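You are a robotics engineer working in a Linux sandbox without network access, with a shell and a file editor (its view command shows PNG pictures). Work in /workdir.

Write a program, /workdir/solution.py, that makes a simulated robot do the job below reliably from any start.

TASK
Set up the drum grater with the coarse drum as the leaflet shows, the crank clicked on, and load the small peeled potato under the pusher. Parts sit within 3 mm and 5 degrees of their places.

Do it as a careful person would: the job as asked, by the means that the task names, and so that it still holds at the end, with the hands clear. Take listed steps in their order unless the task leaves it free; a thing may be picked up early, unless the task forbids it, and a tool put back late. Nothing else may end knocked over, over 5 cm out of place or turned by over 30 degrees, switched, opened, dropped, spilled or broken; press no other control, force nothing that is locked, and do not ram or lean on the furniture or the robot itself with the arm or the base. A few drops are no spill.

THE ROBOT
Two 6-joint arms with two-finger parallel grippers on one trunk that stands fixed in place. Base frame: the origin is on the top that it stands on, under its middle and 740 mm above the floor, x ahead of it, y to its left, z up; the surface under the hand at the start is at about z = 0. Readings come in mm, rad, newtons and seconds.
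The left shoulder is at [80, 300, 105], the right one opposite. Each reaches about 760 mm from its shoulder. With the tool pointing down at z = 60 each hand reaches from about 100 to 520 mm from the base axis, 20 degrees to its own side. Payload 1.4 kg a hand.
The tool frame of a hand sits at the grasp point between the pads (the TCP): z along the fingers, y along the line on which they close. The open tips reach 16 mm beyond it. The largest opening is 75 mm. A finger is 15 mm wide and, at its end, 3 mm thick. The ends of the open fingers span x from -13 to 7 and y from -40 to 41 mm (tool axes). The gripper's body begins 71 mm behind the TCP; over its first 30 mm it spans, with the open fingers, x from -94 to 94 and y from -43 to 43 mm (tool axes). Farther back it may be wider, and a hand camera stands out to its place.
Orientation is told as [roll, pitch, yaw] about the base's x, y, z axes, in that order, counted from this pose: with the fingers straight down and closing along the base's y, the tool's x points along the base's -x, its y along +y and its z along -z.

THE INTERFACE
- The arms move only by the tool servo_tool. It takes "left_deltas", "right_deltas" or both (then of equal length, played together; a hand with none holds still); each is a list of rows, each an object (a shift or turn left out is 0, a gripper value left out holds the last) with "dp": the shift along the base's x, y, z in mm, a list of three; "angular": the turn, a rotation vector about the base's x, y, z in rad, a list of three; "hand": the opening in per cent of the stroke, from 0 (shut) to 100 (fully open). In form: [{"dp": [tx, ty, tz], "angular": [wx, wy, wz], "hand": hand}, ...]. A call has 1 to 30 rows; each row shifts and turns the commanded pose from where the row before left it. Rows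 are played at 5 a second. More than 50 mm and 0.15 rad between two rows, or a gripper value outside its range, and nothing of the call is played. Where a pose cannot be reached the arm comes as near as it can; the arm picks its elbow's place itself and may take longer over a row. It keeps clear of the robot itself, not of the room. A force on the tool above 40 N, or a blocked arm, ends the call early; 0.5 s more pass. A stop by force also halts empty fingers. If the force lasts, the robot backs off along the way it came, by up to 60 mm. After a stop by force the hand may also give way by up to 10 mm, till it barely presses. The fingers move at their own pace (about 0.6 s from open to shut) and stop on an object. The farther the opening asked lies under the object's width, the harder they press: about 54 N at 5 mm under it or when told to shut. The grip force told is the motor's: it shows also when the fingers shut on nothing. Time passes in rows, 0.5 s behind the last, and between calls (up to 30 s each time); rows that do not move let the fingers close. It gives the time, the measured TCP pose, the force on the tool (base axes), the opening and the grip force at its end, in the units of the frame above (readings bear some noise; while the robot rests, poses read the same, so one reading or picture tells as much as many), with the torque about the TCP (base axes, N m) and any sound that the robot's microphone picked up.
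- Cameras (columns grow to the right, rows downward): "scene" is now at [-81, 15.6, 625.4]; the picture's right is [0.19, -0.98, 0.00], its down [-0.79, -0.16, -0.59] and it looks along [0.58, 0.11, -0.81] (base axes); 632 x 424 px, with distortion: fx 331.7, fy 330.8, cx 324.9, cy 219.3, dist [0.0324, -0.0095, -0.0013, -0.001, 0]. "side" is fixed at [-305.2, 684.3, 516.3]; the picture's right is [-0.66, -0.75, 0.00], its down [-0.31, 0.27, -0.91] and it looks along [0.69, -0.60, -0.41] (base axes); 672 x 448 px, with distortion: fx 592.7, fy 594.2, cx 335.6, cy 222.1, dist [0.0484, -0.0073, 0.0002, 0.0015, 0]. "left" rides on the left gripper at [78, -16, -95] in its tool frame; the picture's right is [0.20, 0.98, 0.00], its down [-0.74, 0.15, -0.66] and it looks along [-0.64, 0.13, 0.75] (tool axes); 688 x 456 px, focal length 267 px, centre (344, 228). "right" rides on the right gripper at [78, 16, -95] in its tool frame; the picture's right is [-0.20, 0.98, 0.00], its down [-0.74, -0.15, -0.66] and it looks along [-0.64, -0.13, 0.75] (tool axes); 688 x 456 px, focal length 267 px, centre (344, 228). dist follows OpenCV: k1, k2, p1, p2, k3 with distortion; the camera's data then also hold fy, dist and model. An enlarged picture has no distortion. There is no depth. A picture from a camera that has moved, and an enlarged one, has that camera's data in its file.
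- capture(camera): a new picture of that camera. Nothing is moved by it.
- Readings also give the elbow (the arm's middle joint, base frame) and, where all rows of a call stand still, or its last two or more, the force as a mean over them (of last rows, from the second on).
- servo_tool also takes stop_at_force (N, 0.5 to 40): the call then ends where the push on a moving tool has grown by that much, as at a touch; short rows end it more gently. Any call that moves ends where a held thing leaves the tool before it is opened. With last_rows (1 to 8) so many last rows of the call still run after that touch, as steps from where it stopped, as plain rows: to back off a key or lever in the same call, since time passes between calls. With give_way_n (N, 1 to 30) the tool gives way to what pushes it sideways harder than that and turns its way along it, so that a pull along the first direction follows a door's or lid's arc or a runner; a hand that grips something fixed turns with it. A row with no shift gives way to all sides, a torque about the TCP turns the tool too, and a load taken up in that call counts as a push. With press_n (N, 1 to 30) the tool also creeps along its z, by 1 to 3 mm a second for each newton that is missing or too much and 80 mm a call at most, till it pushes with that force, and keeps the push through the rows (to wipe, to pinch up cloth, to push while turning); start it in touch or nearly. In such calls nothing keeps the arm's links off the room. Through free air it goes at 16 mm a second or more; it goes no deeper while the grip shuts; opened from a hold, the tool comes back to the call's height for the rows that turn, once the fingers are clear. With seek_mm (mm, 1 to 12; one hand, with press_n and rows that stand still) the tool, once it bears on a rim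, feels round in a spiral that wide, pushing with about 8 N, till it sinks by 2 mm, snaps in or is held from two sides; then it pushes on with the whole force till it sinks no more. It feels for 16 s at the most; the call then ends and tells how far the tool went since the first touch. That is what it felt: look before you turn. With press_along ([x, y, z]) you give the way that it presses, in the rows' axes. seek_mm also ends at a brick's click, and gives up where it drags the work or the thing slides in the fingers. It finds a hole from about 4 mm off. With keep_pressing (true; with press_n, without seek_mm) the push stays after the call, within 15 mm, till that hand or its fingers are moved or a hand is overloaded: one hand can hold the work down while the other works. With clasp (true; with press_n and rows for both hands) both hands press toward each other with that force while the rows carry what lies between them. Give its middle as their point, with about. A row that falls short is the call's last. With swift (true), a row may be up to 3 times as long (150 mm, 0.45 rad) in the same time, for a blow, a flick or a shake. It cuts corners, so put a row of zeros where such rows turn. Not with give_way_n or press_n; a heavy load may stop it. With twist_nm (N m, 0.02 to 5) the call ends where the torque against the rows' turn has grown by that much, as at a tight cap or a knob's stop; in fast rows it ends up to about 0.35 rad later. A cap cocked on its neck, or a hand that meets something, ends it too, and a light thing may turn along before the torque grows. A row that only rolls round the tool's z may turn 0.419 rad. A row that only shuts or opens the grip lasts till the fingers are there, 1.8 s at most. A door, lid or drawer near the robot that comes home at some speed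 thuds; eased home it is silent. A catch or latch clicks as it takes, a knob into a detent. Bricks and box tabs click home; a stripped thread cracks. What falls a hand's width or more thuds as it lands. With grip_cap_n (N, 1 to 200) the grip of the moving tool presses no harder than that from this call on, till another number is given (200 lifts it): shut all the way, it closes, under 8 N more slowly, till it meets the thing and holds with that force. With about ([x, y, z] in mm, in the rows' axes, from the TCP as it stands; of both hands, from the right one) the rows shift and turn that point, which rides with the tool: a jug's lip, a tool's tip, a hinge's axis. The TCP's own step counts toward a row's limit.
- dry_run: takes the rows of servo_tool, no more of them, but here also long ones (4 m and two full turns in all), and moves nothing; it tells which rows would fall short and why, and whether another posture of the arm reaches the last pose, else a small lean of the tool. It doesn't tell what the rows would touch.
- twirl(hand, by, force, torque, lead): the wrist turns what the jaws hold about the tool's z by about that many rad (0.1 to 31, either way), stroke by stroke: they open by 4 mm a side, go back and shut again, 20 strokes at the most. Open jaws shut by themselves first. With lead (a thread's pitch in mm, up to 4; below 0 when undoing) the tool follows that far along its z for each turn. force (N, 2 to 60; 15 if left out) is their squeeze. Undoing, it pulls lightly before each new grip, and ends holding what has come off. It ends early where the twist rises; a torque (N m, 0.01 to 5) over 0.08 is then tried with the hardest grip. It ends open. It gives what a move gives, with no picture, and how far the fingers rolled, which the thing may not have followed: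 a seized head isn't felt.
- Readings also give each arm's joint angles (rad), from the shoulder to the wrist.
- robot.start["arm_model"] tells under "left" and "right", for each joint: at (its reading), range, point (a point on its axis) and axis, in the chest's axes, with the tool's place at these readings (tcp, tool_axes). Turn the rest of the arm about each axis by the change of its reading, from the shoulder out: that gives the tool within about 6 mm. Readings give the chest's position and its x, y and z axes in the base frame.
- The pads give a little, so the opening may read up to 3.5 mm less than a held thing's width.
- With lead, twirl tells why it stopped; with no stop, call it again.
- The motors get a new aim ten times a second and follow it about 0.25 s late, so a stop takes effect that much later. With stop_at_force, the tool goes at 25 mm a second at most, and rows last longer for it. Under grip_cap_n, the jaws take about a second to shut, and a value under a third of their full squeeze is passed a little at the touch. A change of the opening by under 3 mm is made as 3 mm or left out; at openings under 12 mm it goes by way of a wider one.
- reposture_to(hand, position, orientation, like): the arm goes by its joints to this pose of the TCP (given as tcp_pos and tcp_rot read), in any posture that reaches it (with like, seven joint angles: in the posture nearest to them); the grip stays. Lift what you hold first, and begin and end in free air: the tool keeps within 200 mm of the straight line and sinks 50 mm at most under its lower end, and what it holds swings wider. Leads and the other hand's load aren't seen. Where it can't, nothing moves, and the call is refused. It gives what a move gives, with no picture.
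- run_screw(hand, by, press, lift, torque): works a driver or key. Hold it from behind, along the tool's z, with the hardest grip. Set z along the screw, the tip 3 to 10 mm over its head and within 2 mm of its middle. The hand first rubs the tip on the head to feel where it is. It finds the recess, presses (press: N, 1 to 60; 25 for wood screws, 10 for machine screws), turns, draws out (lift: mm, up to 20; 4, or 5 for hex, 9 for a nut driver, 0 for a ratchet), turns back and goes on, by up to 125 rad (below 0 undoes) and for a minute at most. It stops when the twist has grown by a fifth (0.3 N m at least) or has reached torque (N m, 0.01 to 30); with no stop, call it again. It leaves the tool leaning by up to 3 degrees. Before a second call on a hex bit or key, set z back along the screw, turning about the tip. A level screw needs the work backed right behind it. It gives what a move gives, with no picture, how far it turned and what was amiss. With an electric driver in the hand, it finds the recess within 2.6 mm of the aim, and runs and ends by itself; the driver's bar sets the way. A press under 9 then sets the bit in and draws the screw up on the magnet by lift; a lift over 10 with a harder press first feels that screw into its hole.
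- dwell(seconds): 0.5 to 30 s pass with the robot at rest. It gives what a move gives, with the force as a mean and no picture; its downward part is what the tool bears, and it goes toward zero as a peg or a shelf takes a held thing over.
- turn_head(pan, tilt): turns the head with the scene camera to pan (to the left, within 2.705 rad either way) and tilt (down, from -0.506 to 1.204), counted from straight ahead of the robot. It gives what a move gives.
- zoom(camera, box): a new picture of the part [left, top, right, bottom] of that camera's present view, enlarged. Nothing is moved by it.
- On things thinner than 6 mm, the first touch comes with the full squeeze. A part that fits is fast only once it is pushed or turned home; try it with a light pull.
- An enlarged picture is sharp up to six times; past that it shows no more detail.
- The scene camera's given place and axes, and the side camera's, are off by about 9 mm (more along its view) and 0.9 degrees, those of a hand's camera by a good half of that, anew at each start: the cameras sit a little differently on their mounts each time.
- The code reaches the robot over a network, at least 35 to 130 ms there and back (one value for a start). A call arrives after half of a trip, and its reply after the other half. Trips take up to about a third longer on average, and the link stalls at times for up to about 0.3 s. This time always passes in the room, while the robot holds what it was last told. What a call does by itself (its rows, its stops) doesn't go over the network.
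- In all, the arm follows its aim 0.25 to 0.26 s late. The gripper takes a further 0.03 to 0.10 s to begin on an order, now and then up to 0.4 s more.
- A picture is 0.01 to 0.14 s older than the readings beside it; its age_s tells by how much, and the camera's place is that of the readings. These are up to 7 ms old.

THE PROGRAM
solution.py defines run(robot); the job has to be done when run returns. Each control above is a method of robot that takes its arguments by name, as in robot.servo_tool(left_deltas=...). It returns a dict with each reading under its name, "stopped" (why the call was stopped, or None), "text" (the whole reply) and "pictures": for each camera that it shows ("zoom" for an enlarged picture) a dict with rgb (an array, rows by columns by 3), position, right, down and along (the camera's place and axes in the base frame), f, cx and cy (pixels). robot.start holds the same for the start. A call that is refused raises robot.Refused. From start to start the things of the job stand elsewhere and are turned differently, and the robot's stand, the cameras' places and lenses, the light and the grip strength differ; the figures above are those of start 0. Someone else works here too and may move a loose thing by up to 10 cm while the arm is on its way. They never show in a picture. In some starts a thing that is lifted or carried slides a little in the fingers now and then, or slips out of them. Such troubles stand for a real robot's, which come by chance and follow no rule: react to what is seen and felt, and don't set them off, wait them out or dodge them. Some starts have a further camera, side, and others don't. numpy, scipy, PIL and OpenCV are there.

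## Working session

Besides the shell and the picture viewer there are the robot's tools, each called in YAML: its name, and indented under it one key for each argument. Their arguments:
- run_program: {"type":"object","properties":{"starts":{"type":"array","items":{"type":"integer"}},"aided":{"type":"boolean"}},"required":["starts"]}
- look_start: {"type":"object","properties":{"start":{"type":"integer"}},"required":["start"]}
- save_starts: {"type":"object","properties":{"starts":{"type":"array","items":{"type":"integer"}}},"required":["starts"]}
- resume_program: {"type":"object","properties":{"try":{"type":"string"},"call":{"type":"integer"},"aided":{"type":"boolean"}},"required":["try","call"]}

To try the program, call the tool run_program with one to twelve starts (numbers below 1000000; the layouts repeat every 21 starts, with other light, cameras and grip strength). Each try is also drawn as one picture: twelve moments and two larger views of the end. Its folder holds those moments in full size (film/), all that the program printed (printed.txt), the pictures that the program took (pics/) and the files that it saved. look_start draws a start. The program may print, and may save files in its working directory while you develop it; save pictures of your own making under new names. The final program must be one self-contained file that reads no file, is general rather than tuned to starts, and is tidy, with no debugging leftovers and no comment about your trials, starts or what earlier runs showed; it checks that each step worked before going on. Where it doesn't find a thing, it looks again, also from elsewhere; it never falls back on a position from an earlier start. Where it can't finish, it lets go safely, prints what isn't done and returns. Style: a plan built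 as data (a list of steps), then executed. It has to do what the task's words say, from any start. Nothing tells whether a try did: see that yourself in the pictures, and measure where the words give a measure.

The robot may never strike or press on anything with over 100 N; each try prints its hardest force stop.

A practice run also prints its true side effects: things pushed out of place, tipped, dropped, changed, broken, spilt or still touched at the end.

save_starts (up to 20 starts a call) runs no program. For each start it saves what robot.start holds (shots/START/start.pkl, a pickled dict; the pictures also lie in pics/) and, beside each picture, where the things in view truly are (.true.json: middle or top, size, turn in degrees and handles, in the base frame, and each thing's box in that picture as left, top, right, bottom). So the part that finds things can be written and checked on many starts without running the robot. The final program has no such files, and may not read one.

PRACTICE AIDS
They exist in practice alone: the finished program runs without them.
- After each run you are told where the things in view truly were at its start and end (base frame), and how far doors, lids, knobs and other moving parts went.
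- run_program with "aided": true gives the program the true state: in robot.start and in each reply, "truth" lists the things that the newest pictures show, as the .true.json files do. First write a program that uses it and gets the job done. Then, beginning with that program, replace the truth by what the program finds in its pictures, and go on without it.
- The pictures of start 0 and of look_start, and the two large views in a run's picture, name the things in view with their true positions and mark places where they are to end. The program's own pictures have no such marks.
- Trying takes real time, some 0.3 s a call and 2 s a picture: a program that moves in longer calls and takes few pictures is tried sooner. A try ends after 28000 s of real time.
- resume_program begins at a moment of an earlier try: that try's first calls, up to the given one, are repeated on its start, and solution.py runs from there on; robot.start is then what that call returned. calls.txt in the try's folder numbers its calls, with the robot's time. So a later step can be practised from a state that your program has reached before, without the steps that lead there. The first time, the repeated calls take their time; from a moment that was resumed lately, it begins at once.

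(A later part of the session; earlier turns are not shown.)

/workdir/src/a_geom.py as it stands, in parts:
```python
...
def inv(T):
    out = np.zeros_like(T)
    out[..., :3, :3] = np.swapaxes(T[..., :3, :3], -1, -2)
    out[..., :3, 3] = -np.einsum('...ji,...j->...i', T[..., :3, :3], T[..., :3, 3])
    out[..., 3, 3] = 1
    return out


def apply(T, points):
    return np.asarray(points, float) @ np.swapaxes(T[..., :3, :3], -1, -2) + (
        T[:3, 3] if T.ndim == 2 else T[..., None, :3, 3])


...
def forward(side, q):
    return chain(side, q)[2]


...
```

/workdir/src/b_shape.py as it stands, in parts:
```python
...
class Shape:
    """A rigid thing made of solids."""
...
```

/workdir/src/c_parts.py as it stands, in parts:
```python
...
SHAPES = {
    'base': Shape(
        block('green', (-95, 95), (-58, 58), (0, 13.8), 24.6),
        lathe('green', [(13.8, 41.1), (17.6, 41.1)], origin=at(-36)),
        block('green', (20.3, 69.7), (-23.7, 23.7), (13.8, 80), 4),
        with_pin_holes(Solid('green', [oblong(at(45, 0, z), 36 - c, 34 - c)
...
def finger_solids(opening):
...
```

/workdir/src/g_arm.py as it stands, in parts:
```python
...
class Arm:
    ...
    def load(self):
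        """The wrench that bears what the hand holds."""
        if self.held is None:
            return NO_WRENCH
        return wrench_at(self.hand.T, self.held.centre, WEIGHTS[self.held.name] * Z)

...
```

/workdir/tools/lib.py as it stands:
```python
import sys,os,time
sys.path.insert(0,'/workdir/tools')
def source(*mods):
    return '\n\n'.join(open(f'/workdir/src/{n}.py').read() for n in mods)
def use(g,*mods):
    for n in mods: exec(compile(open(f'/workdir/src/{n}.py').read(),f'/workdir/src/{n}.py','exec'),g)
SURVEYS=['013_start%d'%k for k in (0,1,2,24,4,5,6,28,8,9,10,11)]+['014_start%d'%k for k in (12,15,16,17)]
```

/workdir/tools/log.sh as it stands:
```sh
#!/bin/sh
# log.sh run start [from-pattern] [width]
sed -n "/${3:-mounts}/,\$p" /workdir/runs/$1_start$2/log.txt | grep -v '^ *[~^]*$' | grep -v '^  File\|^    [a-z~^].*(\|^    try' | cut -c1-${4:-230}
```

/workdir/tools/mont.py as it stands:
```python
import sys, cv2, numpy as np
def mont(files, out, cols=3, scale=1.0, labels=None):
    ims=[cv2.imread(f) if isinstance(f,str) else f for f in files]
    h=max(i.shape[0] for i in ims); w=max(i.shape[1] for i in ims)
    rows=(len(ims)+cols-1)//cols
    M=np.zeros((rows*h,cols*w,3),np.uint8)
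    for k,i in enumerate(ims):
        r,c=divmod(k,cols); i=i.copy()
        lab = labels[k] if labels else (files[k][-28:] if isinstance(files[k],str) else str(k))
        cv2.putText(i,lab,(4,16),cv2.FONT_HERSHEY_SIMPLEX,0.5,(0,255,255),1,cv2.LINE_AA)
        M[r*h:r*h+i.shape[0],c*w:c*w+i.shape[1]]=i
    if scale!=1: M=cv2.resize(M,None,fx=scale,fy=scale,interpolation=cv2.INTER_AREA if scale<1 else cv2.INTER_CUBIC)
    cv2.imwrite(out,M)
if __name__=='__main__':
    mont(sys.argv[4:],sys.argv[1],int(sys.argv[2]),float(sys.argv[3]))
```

View /workdir/view/a.png

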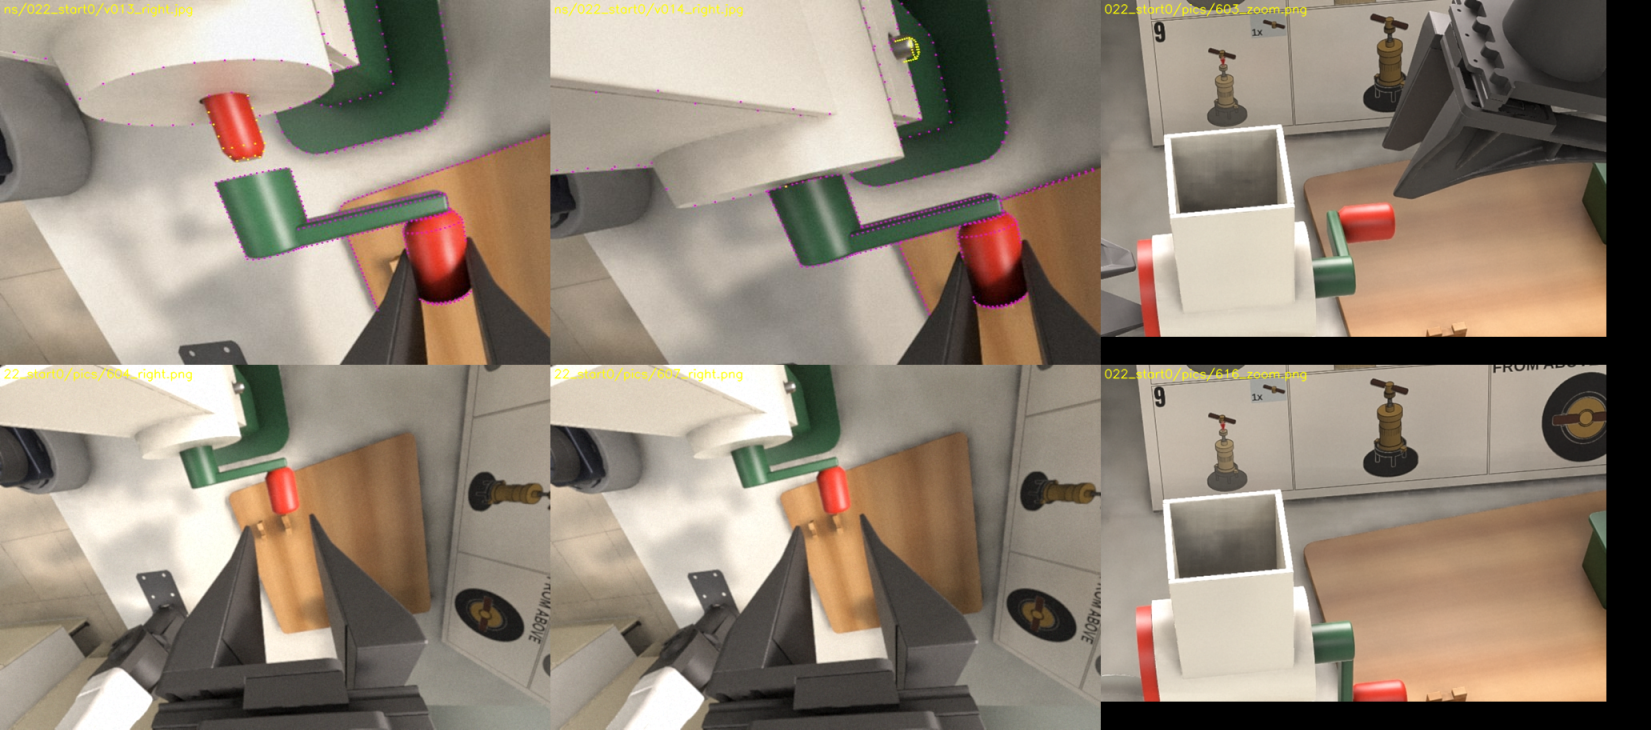

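```bash
cd /workdir; python - <<'E'
import pickle
t=pickle.load(open('runs/022_start0/look014.pkl','rb'))['truth']
for k,v in t.items():
    if 'napkin' not in k and 'leaf' not in k: print({a:b for a,b in v.items() if a!='box'})
E
cat shots/0/pics/000_scene.true.json | python -c "
import json,sys
d=json.load(sys.stdin)
for v in (d if isinstance(d,list) else d.get('things',d)): print(v)" | cut -c1-260
```

```text
{'name': 'drum grater base', 'centre': [270.0, 32.0, 52.0], 'size': [190.0, 116.0, 104.0], 'yaw': -89.0, 'tilt': 0, 'foot_top_z': [0.0, 104.0]}
{'name': 'small steel bowl', 'centre': [270.0, 66.0, 38.0], 'size': [100.0, 100.0, 48.0], 'yaw': -163.0, 'tilt': 0, 'foot_top_z': [14.0, 62.0]}
{'name': 'grater housing', 'centre': [271.0, -13.0, 158.0], 'size': [82.0, 62.0, 156.0], 'yaw': -89.0, 'tilt': 0, 'foot_top_z': [80.0, 236.0]}
{'name': 'locking pin', 'centre': [265.0, -14.0, 91.0], 'size': [18.0, 18.0, 74.0], 'yaw': -91.0, 'tilt': 90, 'foot_top_z': [79.0, 104.0]}
{'name': 'coarse grating drum', 'centre': [271.0, -18.0, 141.0], 'size': [59.0, 59.0, 107.0], 'yaw': 1.0, 'tilt': 90, 'foot_top_z': [103.0, 180.0]}
{'name': 'small peeled potato', 'centre': [190.0, 336.0, 20.0], 'size': [46.0, 42.0, 41.0], 'yaw': 83.0, 'tilt': 140, 'foot_top_z': [-10.0, 51.0]}
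{'name': 'potato pusher', 'centre': [399.0, -299.0, 47.0], 'size': [58.0, 54.0, 74.0], 'yaw': -83.0, 'tilt': 0, 'foot_top_z': [10.0, 84.0]}
{'name': 'grater crank', 'centre': [296.0, -83.0, 133.0], 'size': [74.0, 22.0, 56.0], 'yaw': 1.0, 'tilt': 90, 'foot_top_z': [110.0, 155.0]}
{'name': 'housing board', 'centre': [362.0, -209.0, 13.0], 'size': [250.0, 230.0, 26.0], 'yaw': -83.0, 'tilt': 0, 'foot_top_z': [0.0, 26.0]}
{'name': 'fine grating drum', 'centre': [408.0, 216.0, 41.0], 'size': [59.0, 59.0, 107.0], 'yaw': 90.0, 'tilt': 90, 'foot_top_z': [11.0, 70.0]}
{'name': 'drum board', 'centre': [358.0, 274.0, 12.0], 'size': [250.0, 230.0, 23.0], 'yaw': -90.0, 'tilt': 0, 'foot_top_z': [0.0, 24.0]}
{'name': 'drum grater base', 'centre': [289.0, 38.0, 52.0], 'size': [190.0, 116.0, 104.0], 'yaw': 10.0, 'tilt': 0, 'foot_top_z': [0.0, 104.0], 'box': [321, 197, 378, 288]}
{'name': 'small steel bowl', 'centre': [406.0, 346.0, 35.0], 'size': [100.0, 100.0, 48.0], 'yaw': -90.0, 'tilt': 0, 'foot_top_z': [10.0, 59.0], 'box': [207, 158, 251, 197]}
{'name': 'grater housing', 'centre': [433.0, -146.0, 88.0], 'size': [82.0, 62.0, 156.0], 'yaw': -128.0, 'tilt': 0, 'foot_top_z': [10.0, 166.0], 'box': [417, 146, 477, 218]}
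{'name': 'locking pin', 'centre': [282.0, -155.0, 31.0], 'size': [18.0, 18.0, 74.0], 'yaw': -79.0, 'tilt': 70, 'foot_top_z': [8.0, 53.0], 'box': [437, 241, 447, 277]}
{'name': 'coarse grating drum', 'centre': [303.0, 216.0, 41.0], 'size': [59.0, 59.0, 107.0], 'yaw': 91.0, 'tilt': 90, 'foot_top_z': [11.0, 70.0], 'box': [241, 204, 294, 234]}
{'name': 'small peeled potato', 'centre': [190.0, 336.0, 20.0], 'size': [46.0, 42.0, 41.0], 'yaw': 83.0, 'tilt': 140, 'foot_top_z': [-10.0, 51.0], 'box': [193, 250, 213, 271]}
{'name': 'potato pusher', 'centre': [398.0, -300.0, 47.0], 'size': [58.0, 54.0, 74.0], 'yaw': -83.0, 'tilt': 0, 'foot_top_z': [10.0, 84.0], 'box': [491, 203, 532, 237]}
{'name': 'grater crank', 'centre': [315.0, -275.0, 21.0], 'size': [74.0, 22.0, 56.0], 'yaw': 7.0, 'tilt': 90, 'foot_top_z': [10.0, 32.0], 'box': [486, 241, 512, 273]}
{'name': 'fine grating drum', 'centre': [408.0, 216.0, 41.0], 'size': [59.0, 59.0, 107.0], 'yaw': 91.0, 'tilt': 90, 'foot_top_z': [11.0, 70.0], 'box': [256, 170, 305, 198]}
{'name': 'drum board', 'centre': [358.0, 274.0, 12.0], 'size': [250.0, 230.0, 23.0], 'yaw': -90.0, 'tilt': 0, 'foot_top_z': [0.0, 24.0], 'box': [189, 169, 316, 257]}
{'name': 'housing board', 'centre': [361.0, -211.0, 13.0], 'size': [250.0, 230.0, 26.0], 'yaw': -83.0, 'tilt': 0, 'foot_top_z': [0.0, 26.0], 'box': [403, 194, 538, 289]}
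{'name': 'drum grater leaflet', 'centre': [602.0, 294.0, 133.0], 'size': [420.0, 193.0, 265.0], 'yaw': -93.0, 'tilt': 0, 'foot_top_z': [0.0, 265.0], 'box': [182, 23, 359, 177]}
{'name': 'sev press leaflet', 'centre': [607.0, -173.0, 133.0], 'size': [420.0, 193.0, 265.0], 'yaw': -90.0, 'tilt': 0, 'foot_top_z': [0.0, 265.0], 'box': [362, 40, 575, 198]}
{'name': 'orange napkin', 'centre': [324.0, 519.0, 17.0], 'corners': [[304.0, 393.0, 0.0], [425.0, 587.0, 1.0], [304.0, 600.0, 7.0], [212.0, 513.0, 19.0]], 'top_z': 57.0, 'own_corners': [[425.0, 587.0, 1.0], [378.0, 512.0, 1.0], [258.0, 430.0, 1.0], [213.0, 53
```

```bash
cd /workdir; ls runs/022_start0/film | tail -4; ls view | head -50; cat tools/crop.py
```

```text
08_666s.png
09_704s.png
10_704s.png
11_704s.png
a.png
b.png
o1.txt
o2.txt
s_start0.png
s_start1.png
s_start10.png
s_start11.png
s_start12.png
s_start15.png
s_start16.png
s_start17.png
s_start2.png
s_start24.png
s_start28.png
s_start4.png
s_start5.png
s_start6.png
s_start8.png
s_start9.png
self.pkl
things_0.pkl
things_1.pkl
things_10.pkl
things_11.pkl
things_12.pkl
things_15.pkl
things_16.pkl
things_17.pkl
things_2.pkl
things_24.pkl
things_28.pkl
things_4.pkl
things_5.pkl
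things_6.pkl
things_8.pkl
things_9.pkl
import sys,cv2,numpy as np
# crop.py out scale file x0 y0 x1 y1 [file x0 y0 x1 y1 ...] with pixel grid labels
out,scale=sys.argv[1],float(sys.argv[2]); a=sys.argv[3:]; ims=[]
for k in range(0,len(a),5):
    im=cv2.imread(a[k]); x0,y0,x1,y1=map(int,a[k+1:k+5])
    c=cv2.resize(im[y0:y1,x0:x1],None,fx=scale,fy=scale,interpolation=cv2.INTER_CUBIC)
    c=np.clip(255*(c/255.)**0.6,0,255).astype(np.uint8)
    for x in range(-(-x0//20)*20,x1,20):
        cv2.line(c,(int((x-x0+.5)*scale),0),(int((x-x0+.5)*scale),8),(255,255,0),1); cv2.putText(c,str(x),(int((x-x0)*scale)-12,20),0,0.4,(255,255,0),1)
    for y in range(-(-y0//20)*20,y1,20):
        cv2.line(c,(0,int((y-y0+.5)*scale)),(8,int((y-y0+.5)*scale)),(255,255,0),1); cv2.putText(c,str(y),(10,int((y-y0)*scale)+6),0,0.4,(255,255,0),1)
    ims.append(c)
h=max(i.shape[0] for i in ims)
cv2.imwrite(out,np.hstack([np.pad(i,((0,h-i.shape[0]),(0,4),(0,0))) for i in ims]))
```

```bash
cd /workdir; R=runs/020_start0; python tools/mont.py view/a.png 2 1 $R/v039_right.jpg $R/v039_scene.jpg runs/022_start0/v009_left.jpg runs/022_start0/v009_scene.jpg
```

```text
(no output)
```

View /workdir/view/a.png

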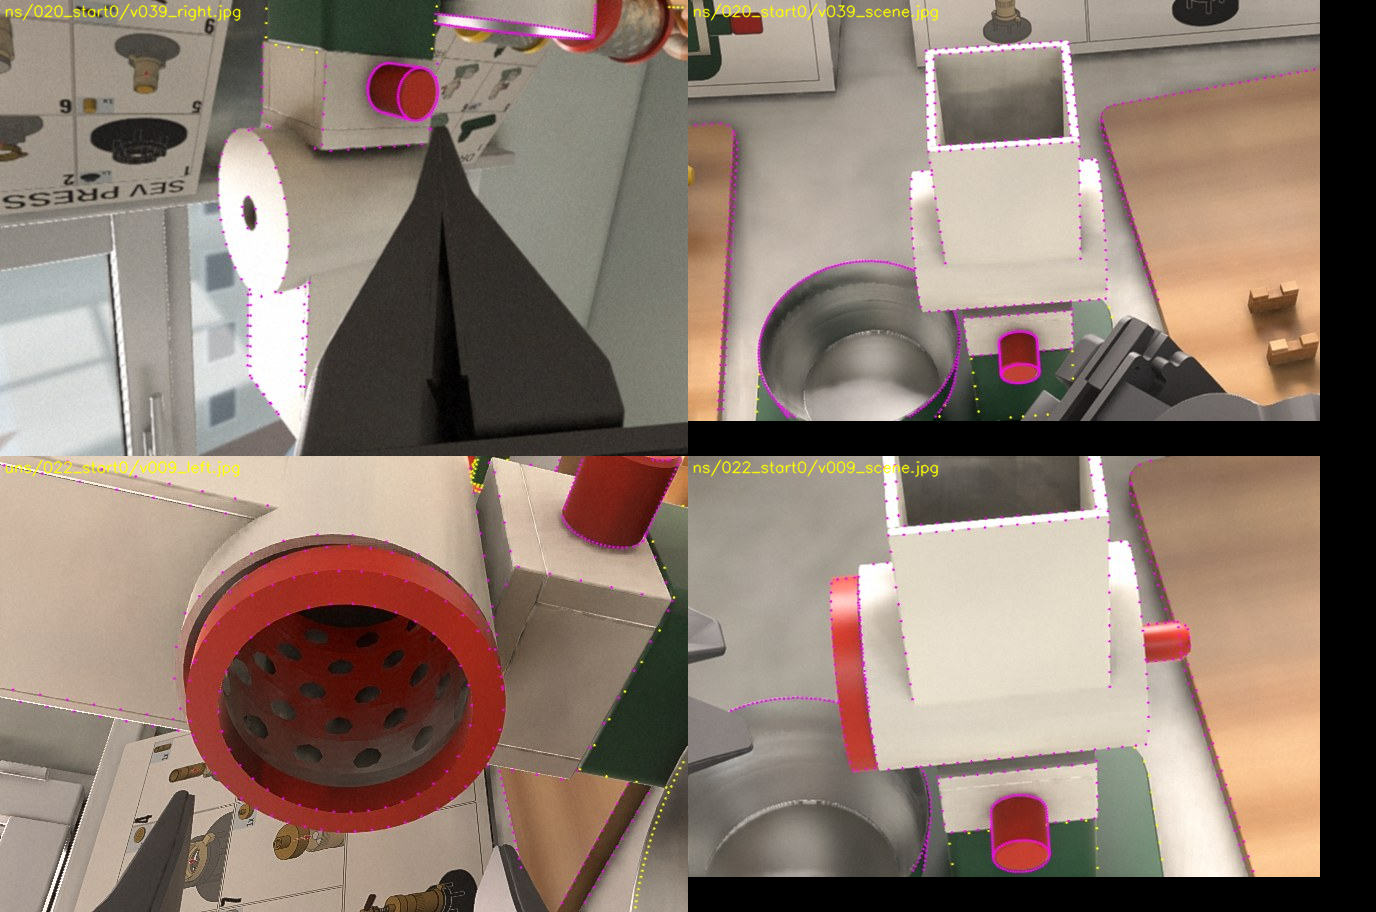

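```bash
cd /workdir; for s in 0 1; do tools/log.sh 020 $s "set_base" 200 | sed '/fit pin/,$d'; echo =====; done
```

```text
[24 14s 43r] set_base
  [30 50s 68r] look 2 s:boa74,boa63,bas68 l:boa82,boa85,bas55 | bas 3.1/2.3
  [32 50s 70r] look 3 s:boa77,boa64,bas67 l:boa86,bas54 | bas 1.1/0.1
  . (1.5) (0.9) (0.8) (0.8) (0.7)
  [39 55s 75r] look 4 s:boa78,boa63,bas70 l:boa85,bas56 | bas 0.5/0.3
  . (1.3) (1.5) (1.5) (0.7) (0.8) (0.7)
  [47 63s 82r] look 5 s:boa77,boa59,bas69 l:boa86,bas65 | bas 0.4/0.3
  . [-7. -5. -1.][ -1.  -1. -25.] [-8. -5. -1.][ -2.  -1. -62.] [-6. -1. -2.][  -2.   -1. -193.] [-1.  1. -1.][  -2.   -1. -308.] [ 1.  2. -0.][  -2.   -1. -398.] [ 2.  3. -0.][  -1.   -0. -460.] [3. 
  [65 90s 125r] let_go left
  [70 95s 132r] look 6 s:boa52,bas60 l:boa81,bas80 | bas 2.3/1.2
[72 106s 139r] fit bowl
  . [1.1 1.1 1.2]
  [72 106s 139r] pick left bowl grip([48.  0. 36.] w2 back57)
    [76 114s 146r] look 7 s:bow74 l:bow78 | bow 7.0/1.3
    . (0.8) (0.4)
    [80 116s 150r] look 8 s:bow76 l:bow79 | bow 0.4/0.1
    . (1.3) (0.9) (1.0) (1.0) (0.7) (0.8)
    [88 123s 156r] look 9 s:bow76 l:bow78 | bow 1.4/0.1
    [92 128s 164r] look 10 s:bow71 l:bow81 | bow 2.6/2.4
  [92 128s 164r] insert left
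    [96 135s 176r] look 11 s:boa64,boa58,bas53,bow69 l:bas70,bow66 | bow 1.0/0.2 bas 1.3/0.7
    . (1.0) (1.5) (0.7) (0.2)
    [102 140s 183r] look 12 s:boa63,boa58,bas50,bow68 l:bas64,bow68 | bow 0.0/0.0 bas 1.7/0.2
    . off 1.6 0.2 (2.3) (1.3) (0.5) (0.9) (0.6) (0.7)
    [110 145s 191r] look 13 s:boa57,bas50,bow66 l:bas66,bow67 | bow 0.2/0.0 bas 1.6/0.2
    . off 1.5 0.5 (1.6) (1.6) (0.5)
    [114 148s 195r] look 14 s:boa64,boa58,bas50,bow65 l:bas66,bow64 | bow 0.1/0.1 bas 0.2/0.1
    . off 0.2 0.7 14.2/0/-1 7.9/0/1 6.2/0/4 6.1/1/6 5.8/2/7 5.7/3/7 5.7/3/8 left 0.7
  [121 155s 206r] let_go left base
  [126 160s 212r] look 15 s:boa55,bas47,bow25 l:boa75,boa43,bas69,bow76 | bow 1.5/0.5 bas 1.5/0.2
  . miss 1.1 2.1 0.3
[128 170s 219r] fit housing
  . [1.1 1.1 1.2]
  [128 170s 222r] pick right housing grip([  0.   0. 140.] w54 back71)
    [133 182s 232r] look 16 s:boa37,hou82 r:boa73,hou53,bow94 | hou 7.1/2.5
    [135 182s 234r] look 17 s:boa38,hou82 r:boa76,hou59 | hou 0.8/0.1
    . (3.6) (0.8) (0.3)
    [140 187s 238r] look 18 s:boa39,hou84 r:boa74,hou60 | hou 1.1/0.2
    . (2.0) (1.5) (1.3) (0.9) (0.7) (0.7)
    [149 195s 245r] look 19 s:boa29,hou76 r:boa76,hou68 | hou 2.4/0.2
    . (1.9) (1.5) (0.8) (0.9) (0.6)
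    [155 199s 249r] look 20 s:boa30,hou76 r:boa74,hou65 | hou 0.2/0.1
    [159 204s 257r] look 21 s:boa36,hou76 r:boa74,hou62 | hou 0.5/0.2
  [159 204s 257r] insert right
    [163 208s 265r] look 22 s:boa62,boa66,bas52,hou85,bow68 r:hou79 | hou 0.3/0.5 bas 7.3/0.6
    . (0.6) (0.5)
    [167 211s 270r] look 23 s:boa63,boa64,bas54,hou87,bow70 r:hou79 | hou 0.1/0.2 bas 1.0/0.1
    . off 1.1 0.3 (1.2) (0.9) (0.6) (0.4) (0.3)
    [174 216s 278r] look 24 s:boa65,boa64,bas55,hou85,bow70 r:hou78 | hou 0.0/0.1 bas 0.5/0.2
    . off 0.2 0.2 34.1/0/-0 27.5/0/-0 21.2/0/-0 15.1/0/-1 8.4/0/-1 5.2/0/1 4.8/1/5 4.6/2/7 4.1/3/7 3.6/4/7 3.5/5/10 3.2/7/12 2.7/10/14 1.8/13/16 left -6.5
  [188 231s 302r] let_go right base
  [193 236s 309r] look 25 s:boa65,boa66,bas54,hou90,bow67 r:hou79 | hou 3.1/1.9 bas 3.0/0.3
  . miss -1.0 0.6 0.3
=====
[24 13s 42r] set_base
  [30 50s 68r] look 2 s:bas78 l:boa81,boa81,bas55 | bas 5.7/3.5
  [32 50s 70r] look 3 s:bas76 l:boa81,boa74,bas57 | bas 1.5/0.5
  . (2.2) (1.2) (0.9) (1.7) (1.3) (1.1)
  [41 58s 77r] look 4 s:bas77 l:boa79,boa73,bas60 | bas 2.4/0.5
  . (1.8) (2.1) (0.9) (0.8) (0.8) (0.7)
  [50 66s 85r] look 5 s:boa75,bas75 l:boa74,boa76,bas68 | bas 0.6/0.1
  . [ 6.  4. -0.][   1.    0. -121.] [13.  7.  1.][   2.    1. -164.] [ 4.  1. -0.][   3.    1. -266.] [-4. -1. -1.][   3.    1. -377.] [-9.  1. -2.][   2.    1. -493.] [-5.  7. -1.][   2.    2. -522.
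  [66 90s 123r] let_go left
  [71 95s 131r] look 6 s:bas58 l:boa85,bas80 | bas 2.8/0.9
[73 107s 139r] fit bowl
  . [1.2 1.2 1.2]
  [73 107s 140r] pick left bowl grip([48.  0. 36.] w2 back57)
    [77 117s 149r] look 7 s:boa72,bow77 l:boa53,bow76 | bow 2.5/1.4
    . (2.0) (0.8) (0.7) (0.7) (0.6) (0.7)
    [86 123s 155r] look 8 s:boa74,bow77 l:boa53,bow76 | bow 0.2/0.1
    . (0.2)
    [89 126s 159r] look 9 s:boa76,bow73 l:boa48,bow80 | bow 1.4/0.4
    [93 130s 168r] look 10 s:bow66 l:boa59,bow79 | bow 2.8/1.7
  [93 130s 168r] insert left
    [98 139s 181r] look 11 s:boa65,boa77,bas61,bow66 l:bas25,bow15 | bow 9.1/1.9 bas 13.7/1.7
    . (1.3) (0.9) (0.7) (0.7) (0.7) (0.6)
    [107 146s 191r] look 12 s:boa63,bas59,bow65 l:bas13,bow8 | bow 2.5/1.4 bas 2.7/0.5
    . off 1.4 1.9 (2.1) (0.8) (0.8)
    [111 148s 196r] look 13 s:boa61,bas58,bow63 l:bas12,bow11 | bow 0.7/0.6 bas 0.7/0.2
    . off 0.8 1.3 13.7/0/1 12.3/1/3 11.8/2/4 11.3/3/5 10.5/3/8 left 5.4
    [119 155s 208r] look 14 s:boa61,boa75,bas58,bow62 l:bas17,bow14 | bow 5.8/2.9 bas 2.4/0.3
    . (2.1) (1.7) (0.8) (0.9) (0.7) (0.8)
    [128 162s 218r] look 15 s:boa63,boa75,bas59,bow68 l:bas8,bow28 | bow 0.8/0.5 bas 1.5/0.2
    . off 2.5 1.2 (3.3) (0.9) (0.9) (0.9) (0.9) (0.9)
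    [136 167s 226r] look 16 s:boa61,boa75,bas59,bow68 l:bas10,bow17 | bow 0.5/0.4 bas 0.8/0.1
    . off 0.8 0.2 14.2/0/1 8.4/0/3 7.1/1/5 6.9/2/6 6.0/3/6 5.5/3/4 left -0.0
  [142 174s 235r] let_go left base
  [147 179s 241r] look 17 s:boa61,boa77,bas60,bow64 l:boa74,bas61,bow76 | bow 11.9/2.2 bas 8.6/1.1
  . miss 1.0 1.6 0.5
[149 189s 248r] fit housing
  . [1.3 1.3 1.1]
  [149 189s 251r] pick left housing grip([  0.   0. 140.] w54 back67)
    [155 207s 266r] look 18 s:boa64,hou73 l:hou71 | hou 3.0/0.6
    [157 207s 268r] look 19 s:boa64,hou73 l:hou72 | hou 0.4/0.1
    . (3.5) (2.2) (1.6) (1.8) (0.3) (0.4)
    [165 213s 274r] look 20 s:boa66,hou75 l:hou72 | hou 1.3/0.4
    . (2.8) (0.9) (0.6) (0.6) (0.5) (0.4)
    [174 221s 282r] look 21 s:hou69 l:hou73 | hou 1.5/0.4
    [178 226s 290r] look 22 s:hou66 l:hou69 | hou 0.1/0.5
  [178 226s 290r] insert left
    [182 230s 298r] look 23 s:boa81,boa75,bas65,hou70,bow66 l:hou50 | hou 5.7/1.7 bas 1.9/0.7
    . (2.4) (1.6) (2.1) (0.4)
    [188 235s 304r] look 24 s:boa80,boa75,bas66,hou72,bow67 l:hou49 | hou 0.1/0.1 bas 1.0/0.3
    . off 0.5 0.6 (0.8) (0.9) (0.6) (0.4)
    [194 239s 311r] look 25 s:boa80,boa75,bas65,hou72,bow66 l:hou52 | hou 0.1/0.1 bas 0.3/0.2
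    . off 0.3 0.3 34.6/0/-0 28.6/0/1 27.1/1/3 26.7/2/4 26.0/3/4 25.6/3/4 left 20.4
    [203 247s 325r] look 26 s:boa79,boa77,bas66,hou72,bow65 l:hou63 | hou 1.1/0.4 bas 2.9/0.7
    . (1.0) (1.9) (1.2) (1.1) (0.8) (0.8)
    [212 253s 335r] look 27 s:boa79,boa76,bas69,hou72,bow67 l:hou66 | hou 0.0/0.2 bas 1.2/0.3
    . off 1.5 0.4 (0.5)
    [215 255s 339r] look 28 s:boa80,boa75,bas66,hou72,bow66 l:hou63 | hou 0.1/0.1 bas 1.1/0.2
    . off 0.9 0.4 34.5/0/-1 28.5/0/0 22.9/0/-1 17.1/0/-1 11.7/0/-1 6.7/0/-1 4.1/0/1 4.1/1/3 3.8/2/3 3.4/3/5 3.2/4/6 2.7/5/7 1.9/7/8 1.2/10/10 left -5.1
  [229 270s 361r] let_go left base
  [234 275s 368r] look 29 s:boa78,boa81,bas68,hou73,bow62 l:hou81 | hou 1.4/1.1 bas 0.6/0.3
  . miss -0.9 1.5 0.4
=====
```

```bash
cd /workdir; R=runs/020_start1; python tools/mont.py view/a.png 2 1 $R/v010_left.jpg $R/v011_scene.jpg $R/v011_left.jpg $R/v016_left.jpg; cat tools/rl.py
```

```text
# replay looks: python tools/rl.py RUN_startN n1,n2 | all   (V=1 draws view/a.png)
from lib import *
import pickle,glob
use(globals(),'a_geom','b_shape','c_parts','d_view','e_fit')
from mont import mont
def load_look(run,n):
    D=pickle.load(open('/workdir/runs/%s/look%03d.pkl'%(run,n),'rb')); F=[]
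    for name,local,sl,par,sh in D['frames']:
        shape=None if sh is None else Balls(*sh[1:]) if sh[0]=='balls' else hand_shape(*sh[1:]) if sh[0]=='hand' else SHAPES[sh[1]]
        f=Frame(name,local,shape); f.slack=sl; F.append(f)
    for f,d in zip(F,D['frames']): f.parent=None if d[3] is None else F[d[3]]
    views=[View(F[c],dict(rgb=cv2.imdecode(j,1),f=f,cx=m[0],cy=m[1]),w) for c,f,m,w,j in D['views']]
    g=lambda k:[F[i] for i in D[k]]
    return g('free'),g('scenery'),views,g('things'),g('around')
def overlay(view,things,scenery,fit):
    im=view.rgb[...,::-1].copy()
    for t in things:
        for p in Trace(view,t,scenery,400).pixels: cv2.circle(im,tuple(np.rint(p*16).astype(int).tolist()),12,(255,0,255) if fit is None or (view,t) in fit.pairs else (0,255,255),-1,cv2.LINE_AA,4)
    return im
if __name__=='__main__':
    run=sys.argv[1]; ims=[]; lab=[]
    ns=[int(f[-7:-4]) for f in sorted(glob.glob('/workdir/runs/%s/look*.pkl'%run))] if sys.argv[2]=='all' else map(int,sys.argv[2].split(','))
    for n in ns:
        a=free,scenery,views,things,around=load_look(run,n); t0=time.time(); before=[inv(views[-1].camera.T)@t.T for t in things]
        fit=match(*a)
        print(n,*[v.camera.name[0]+':'+','.join('%s%d'%(t.name[:3],100*s) for (w,t),s in fit.support.items() if w is v) for v in views],'| u2 %.0f'%(fit.u@fit.u),
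          *['%s %.1f/%.1f'%(t.name[:3],np.linalg.norm(apply(B,t.shape.centre)-apply(inv(views[-1].camera.T)@t.T,t.shape.centre)),gap(B,inv(views[-1].camera.T)@t.T)[1]/DEG) for t,B in zip(things,before)],'%.1fs'%(time.time()-t0))
        if os.environ.get('V'):
            for v in views: ims.append(overlay(v,things+around,scenery,fit)); lab.append('%d %s'%(n,v.camera.name))
    if ims: mont(ims,'/workdir/view/a.png',2 if len(ims)<5 else 3,1 if len(ims)<5 else 0.75,lab)
```

View /workdir/view/a.png

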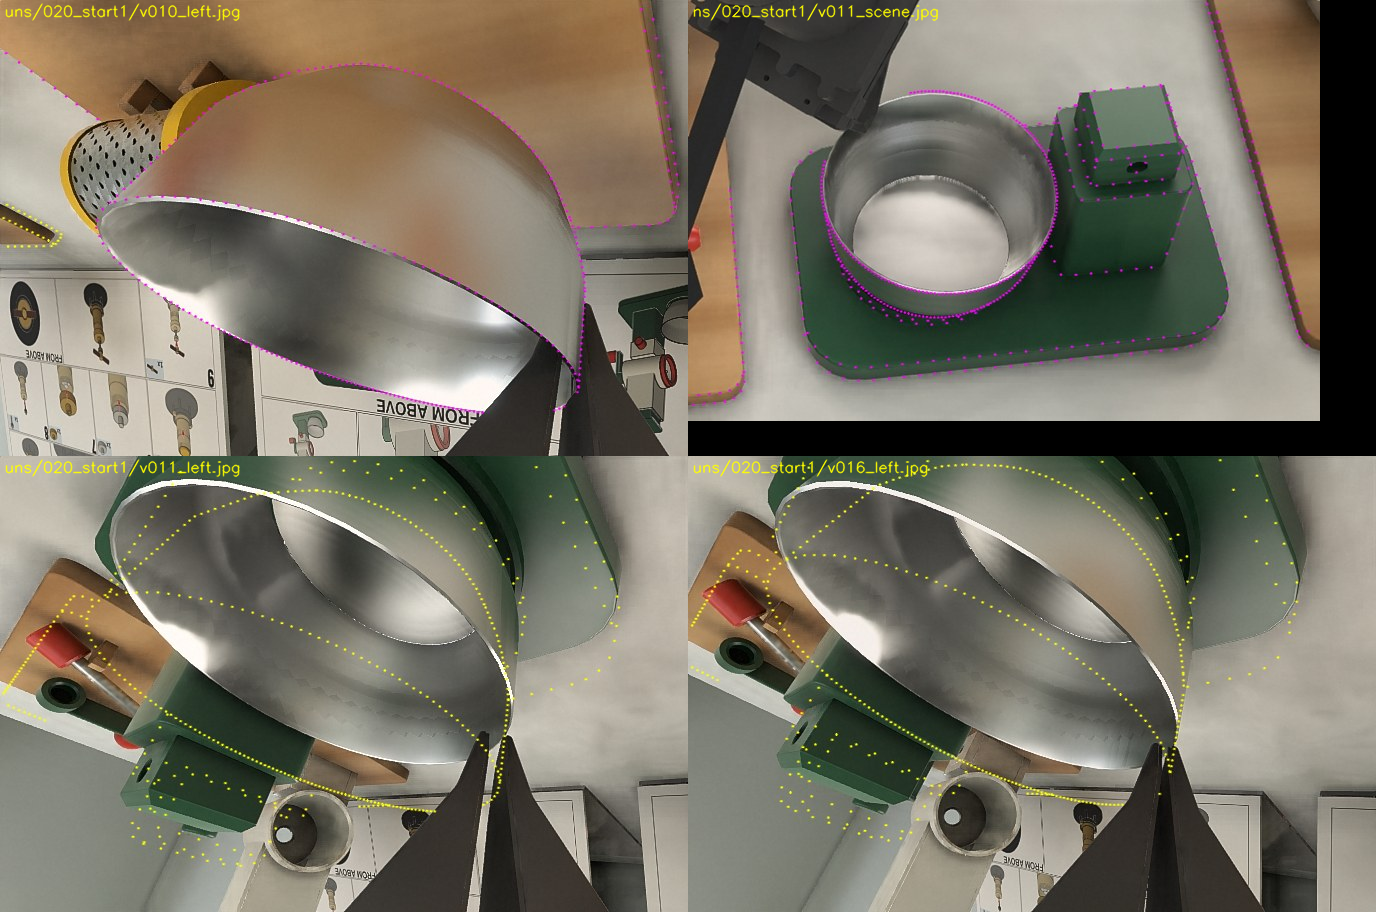

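```bash
cd /workdir; cat > tools/tips.py <<'E'
from lib import *
import pickle
use(globals(),'a_geom','b_shape','c_parts')
for a in sys.argv[1:]:
    run,n,side,name=a.split(':'); st=pickle.load(open('/workdir/runs/%s/state%03d.pkl'%(run,int(n)),'rb'))
    q,op,C,off=st['arms'][side]; H=forward(side,q); P=apply(H,Shape(*finger_solids(round(op))).corners)
    T=[t for k,t,p in st['things'] if k==name][0]
    low=[P[:len(P)//2][:,2].min(),P[len(P)//2:][:,2].min()]
    print(a,'lowest',np.round(low,1),'thing bottom %.1f'%apply(T,SHAPES[name].corners)[:,2].min(),'tool z',np.round(H[:3,2],2),'hand in thing',np.round(apply(inv(T),H[:3,3]),1),'op',op)
E
cd tools; python tips.py 022_start0:{3,4,5}:right:crank 021_start0:{5,6,7}:right:crank 020_start0:{27,28,29}:left:pin 020_start1:{32,33,34}:right:pin 020_start1:{40,46}:left:pin; cd ..;  python tools/mont.py view/a.png 2 1 runs/022_start0/v004_right.jpg runs/022_start0/v004_scene.jpg runs/020_start0/v028_left.jpg runs/020_start1/v034_right.jpg
```

```text
022_start0:3:right:crank lowest [51.2 40.7] thing bottom 10.0 tool z [ 0.22  0.37 -0.9 ] hand in thing [ 58.1  39.2 -40.6] op 34.7
022_start0:4:right:crank lowest [22.6 12.4] thing bottom 10.7 tool z [ 0.21  0.39 -0.89] hand in thing [ 45.    9.5 -51.7] op 34.5
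022_start0:5:right:crank lowest [22.7 13.1] thing bottom 9.9 tool z [ 0.2   0.36 -0.91] hand in thing [ 45.9  10.7 -51.1] op 34.5
021_start0:5:right:crank lowest [55.2 44.9] thing bottom 9.9 tool z [ 0.27  0.01 -0.96] hand in thing [ 42.8  42.6 -40. ] op 34.7
021_start0:6:right:crank lowest [22.  12.2] thing bottom 9.9 tool z [ 0.26  0.02 -0.96] hand in thing [ 44.2   9.7 -51.3] op 34.7
021_start0:7:right:crank lowest [22.4 12.2] thing bottom 9.9 tool z [ 0.27  0.03 -0.96] hand in thing [ 44.2   9.7 -51.5] op 34.7
020_start0:27:left:pin lowest [47.  41.4] thing bottom 11.8 tool z [ 0.57 -0.08 -0.82] hand in thing [ 0.6  0.2 41.3] op 33.6
020_start0:28:left:pin lowest [22.7 17.2] thing bottom 12.4 tool z [ 0.58 -0.07 -0.81] hand in thing [12.7 -1.3  8.3] op 33.6
020_start0:29:left:pin lowest [22.4 16.9] thing bottom 12.5 tool z [ 0.55 -0.08 -0.83] hand in thing [11.7 -0.5  8.7] op 33.4
020_start1:32:right:pin lowest [61.9 65.5] thing bottom 8.2 tool z [ 0.   -0.14 -0.99] hand in thing [ 67.7  -1.1 -40.6] op 23.0
020_start1:33:right:pin lowest [26.9 30.6] thing bottom 7.2 tool z [-0.   -0.15 -0.99] hand in thing [59.6  0.7 -9.1] op 23.0
020_start1:34:right:pin lowest [26.9 30.8] thing bottom 7.9 tool z [-0.03 -0.15 -0.99] hand in thing [59.5  0.2 -9.3] op 23.0
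020_start1:40:left:pin lowest [6.9 5.9] thing bottom 1.1 tool z [ 0.09 -0.23 -0.97] hand in thing [3.6 0.5 9.8] op 33.9
020_start1:46:left:pin lowest [14.1 14.3] thing bottom 8.3 tool z [-0.01 -0.06 -1.  ] hand in thing [ 2.9 -1.1 -8.4] op 33.6
```

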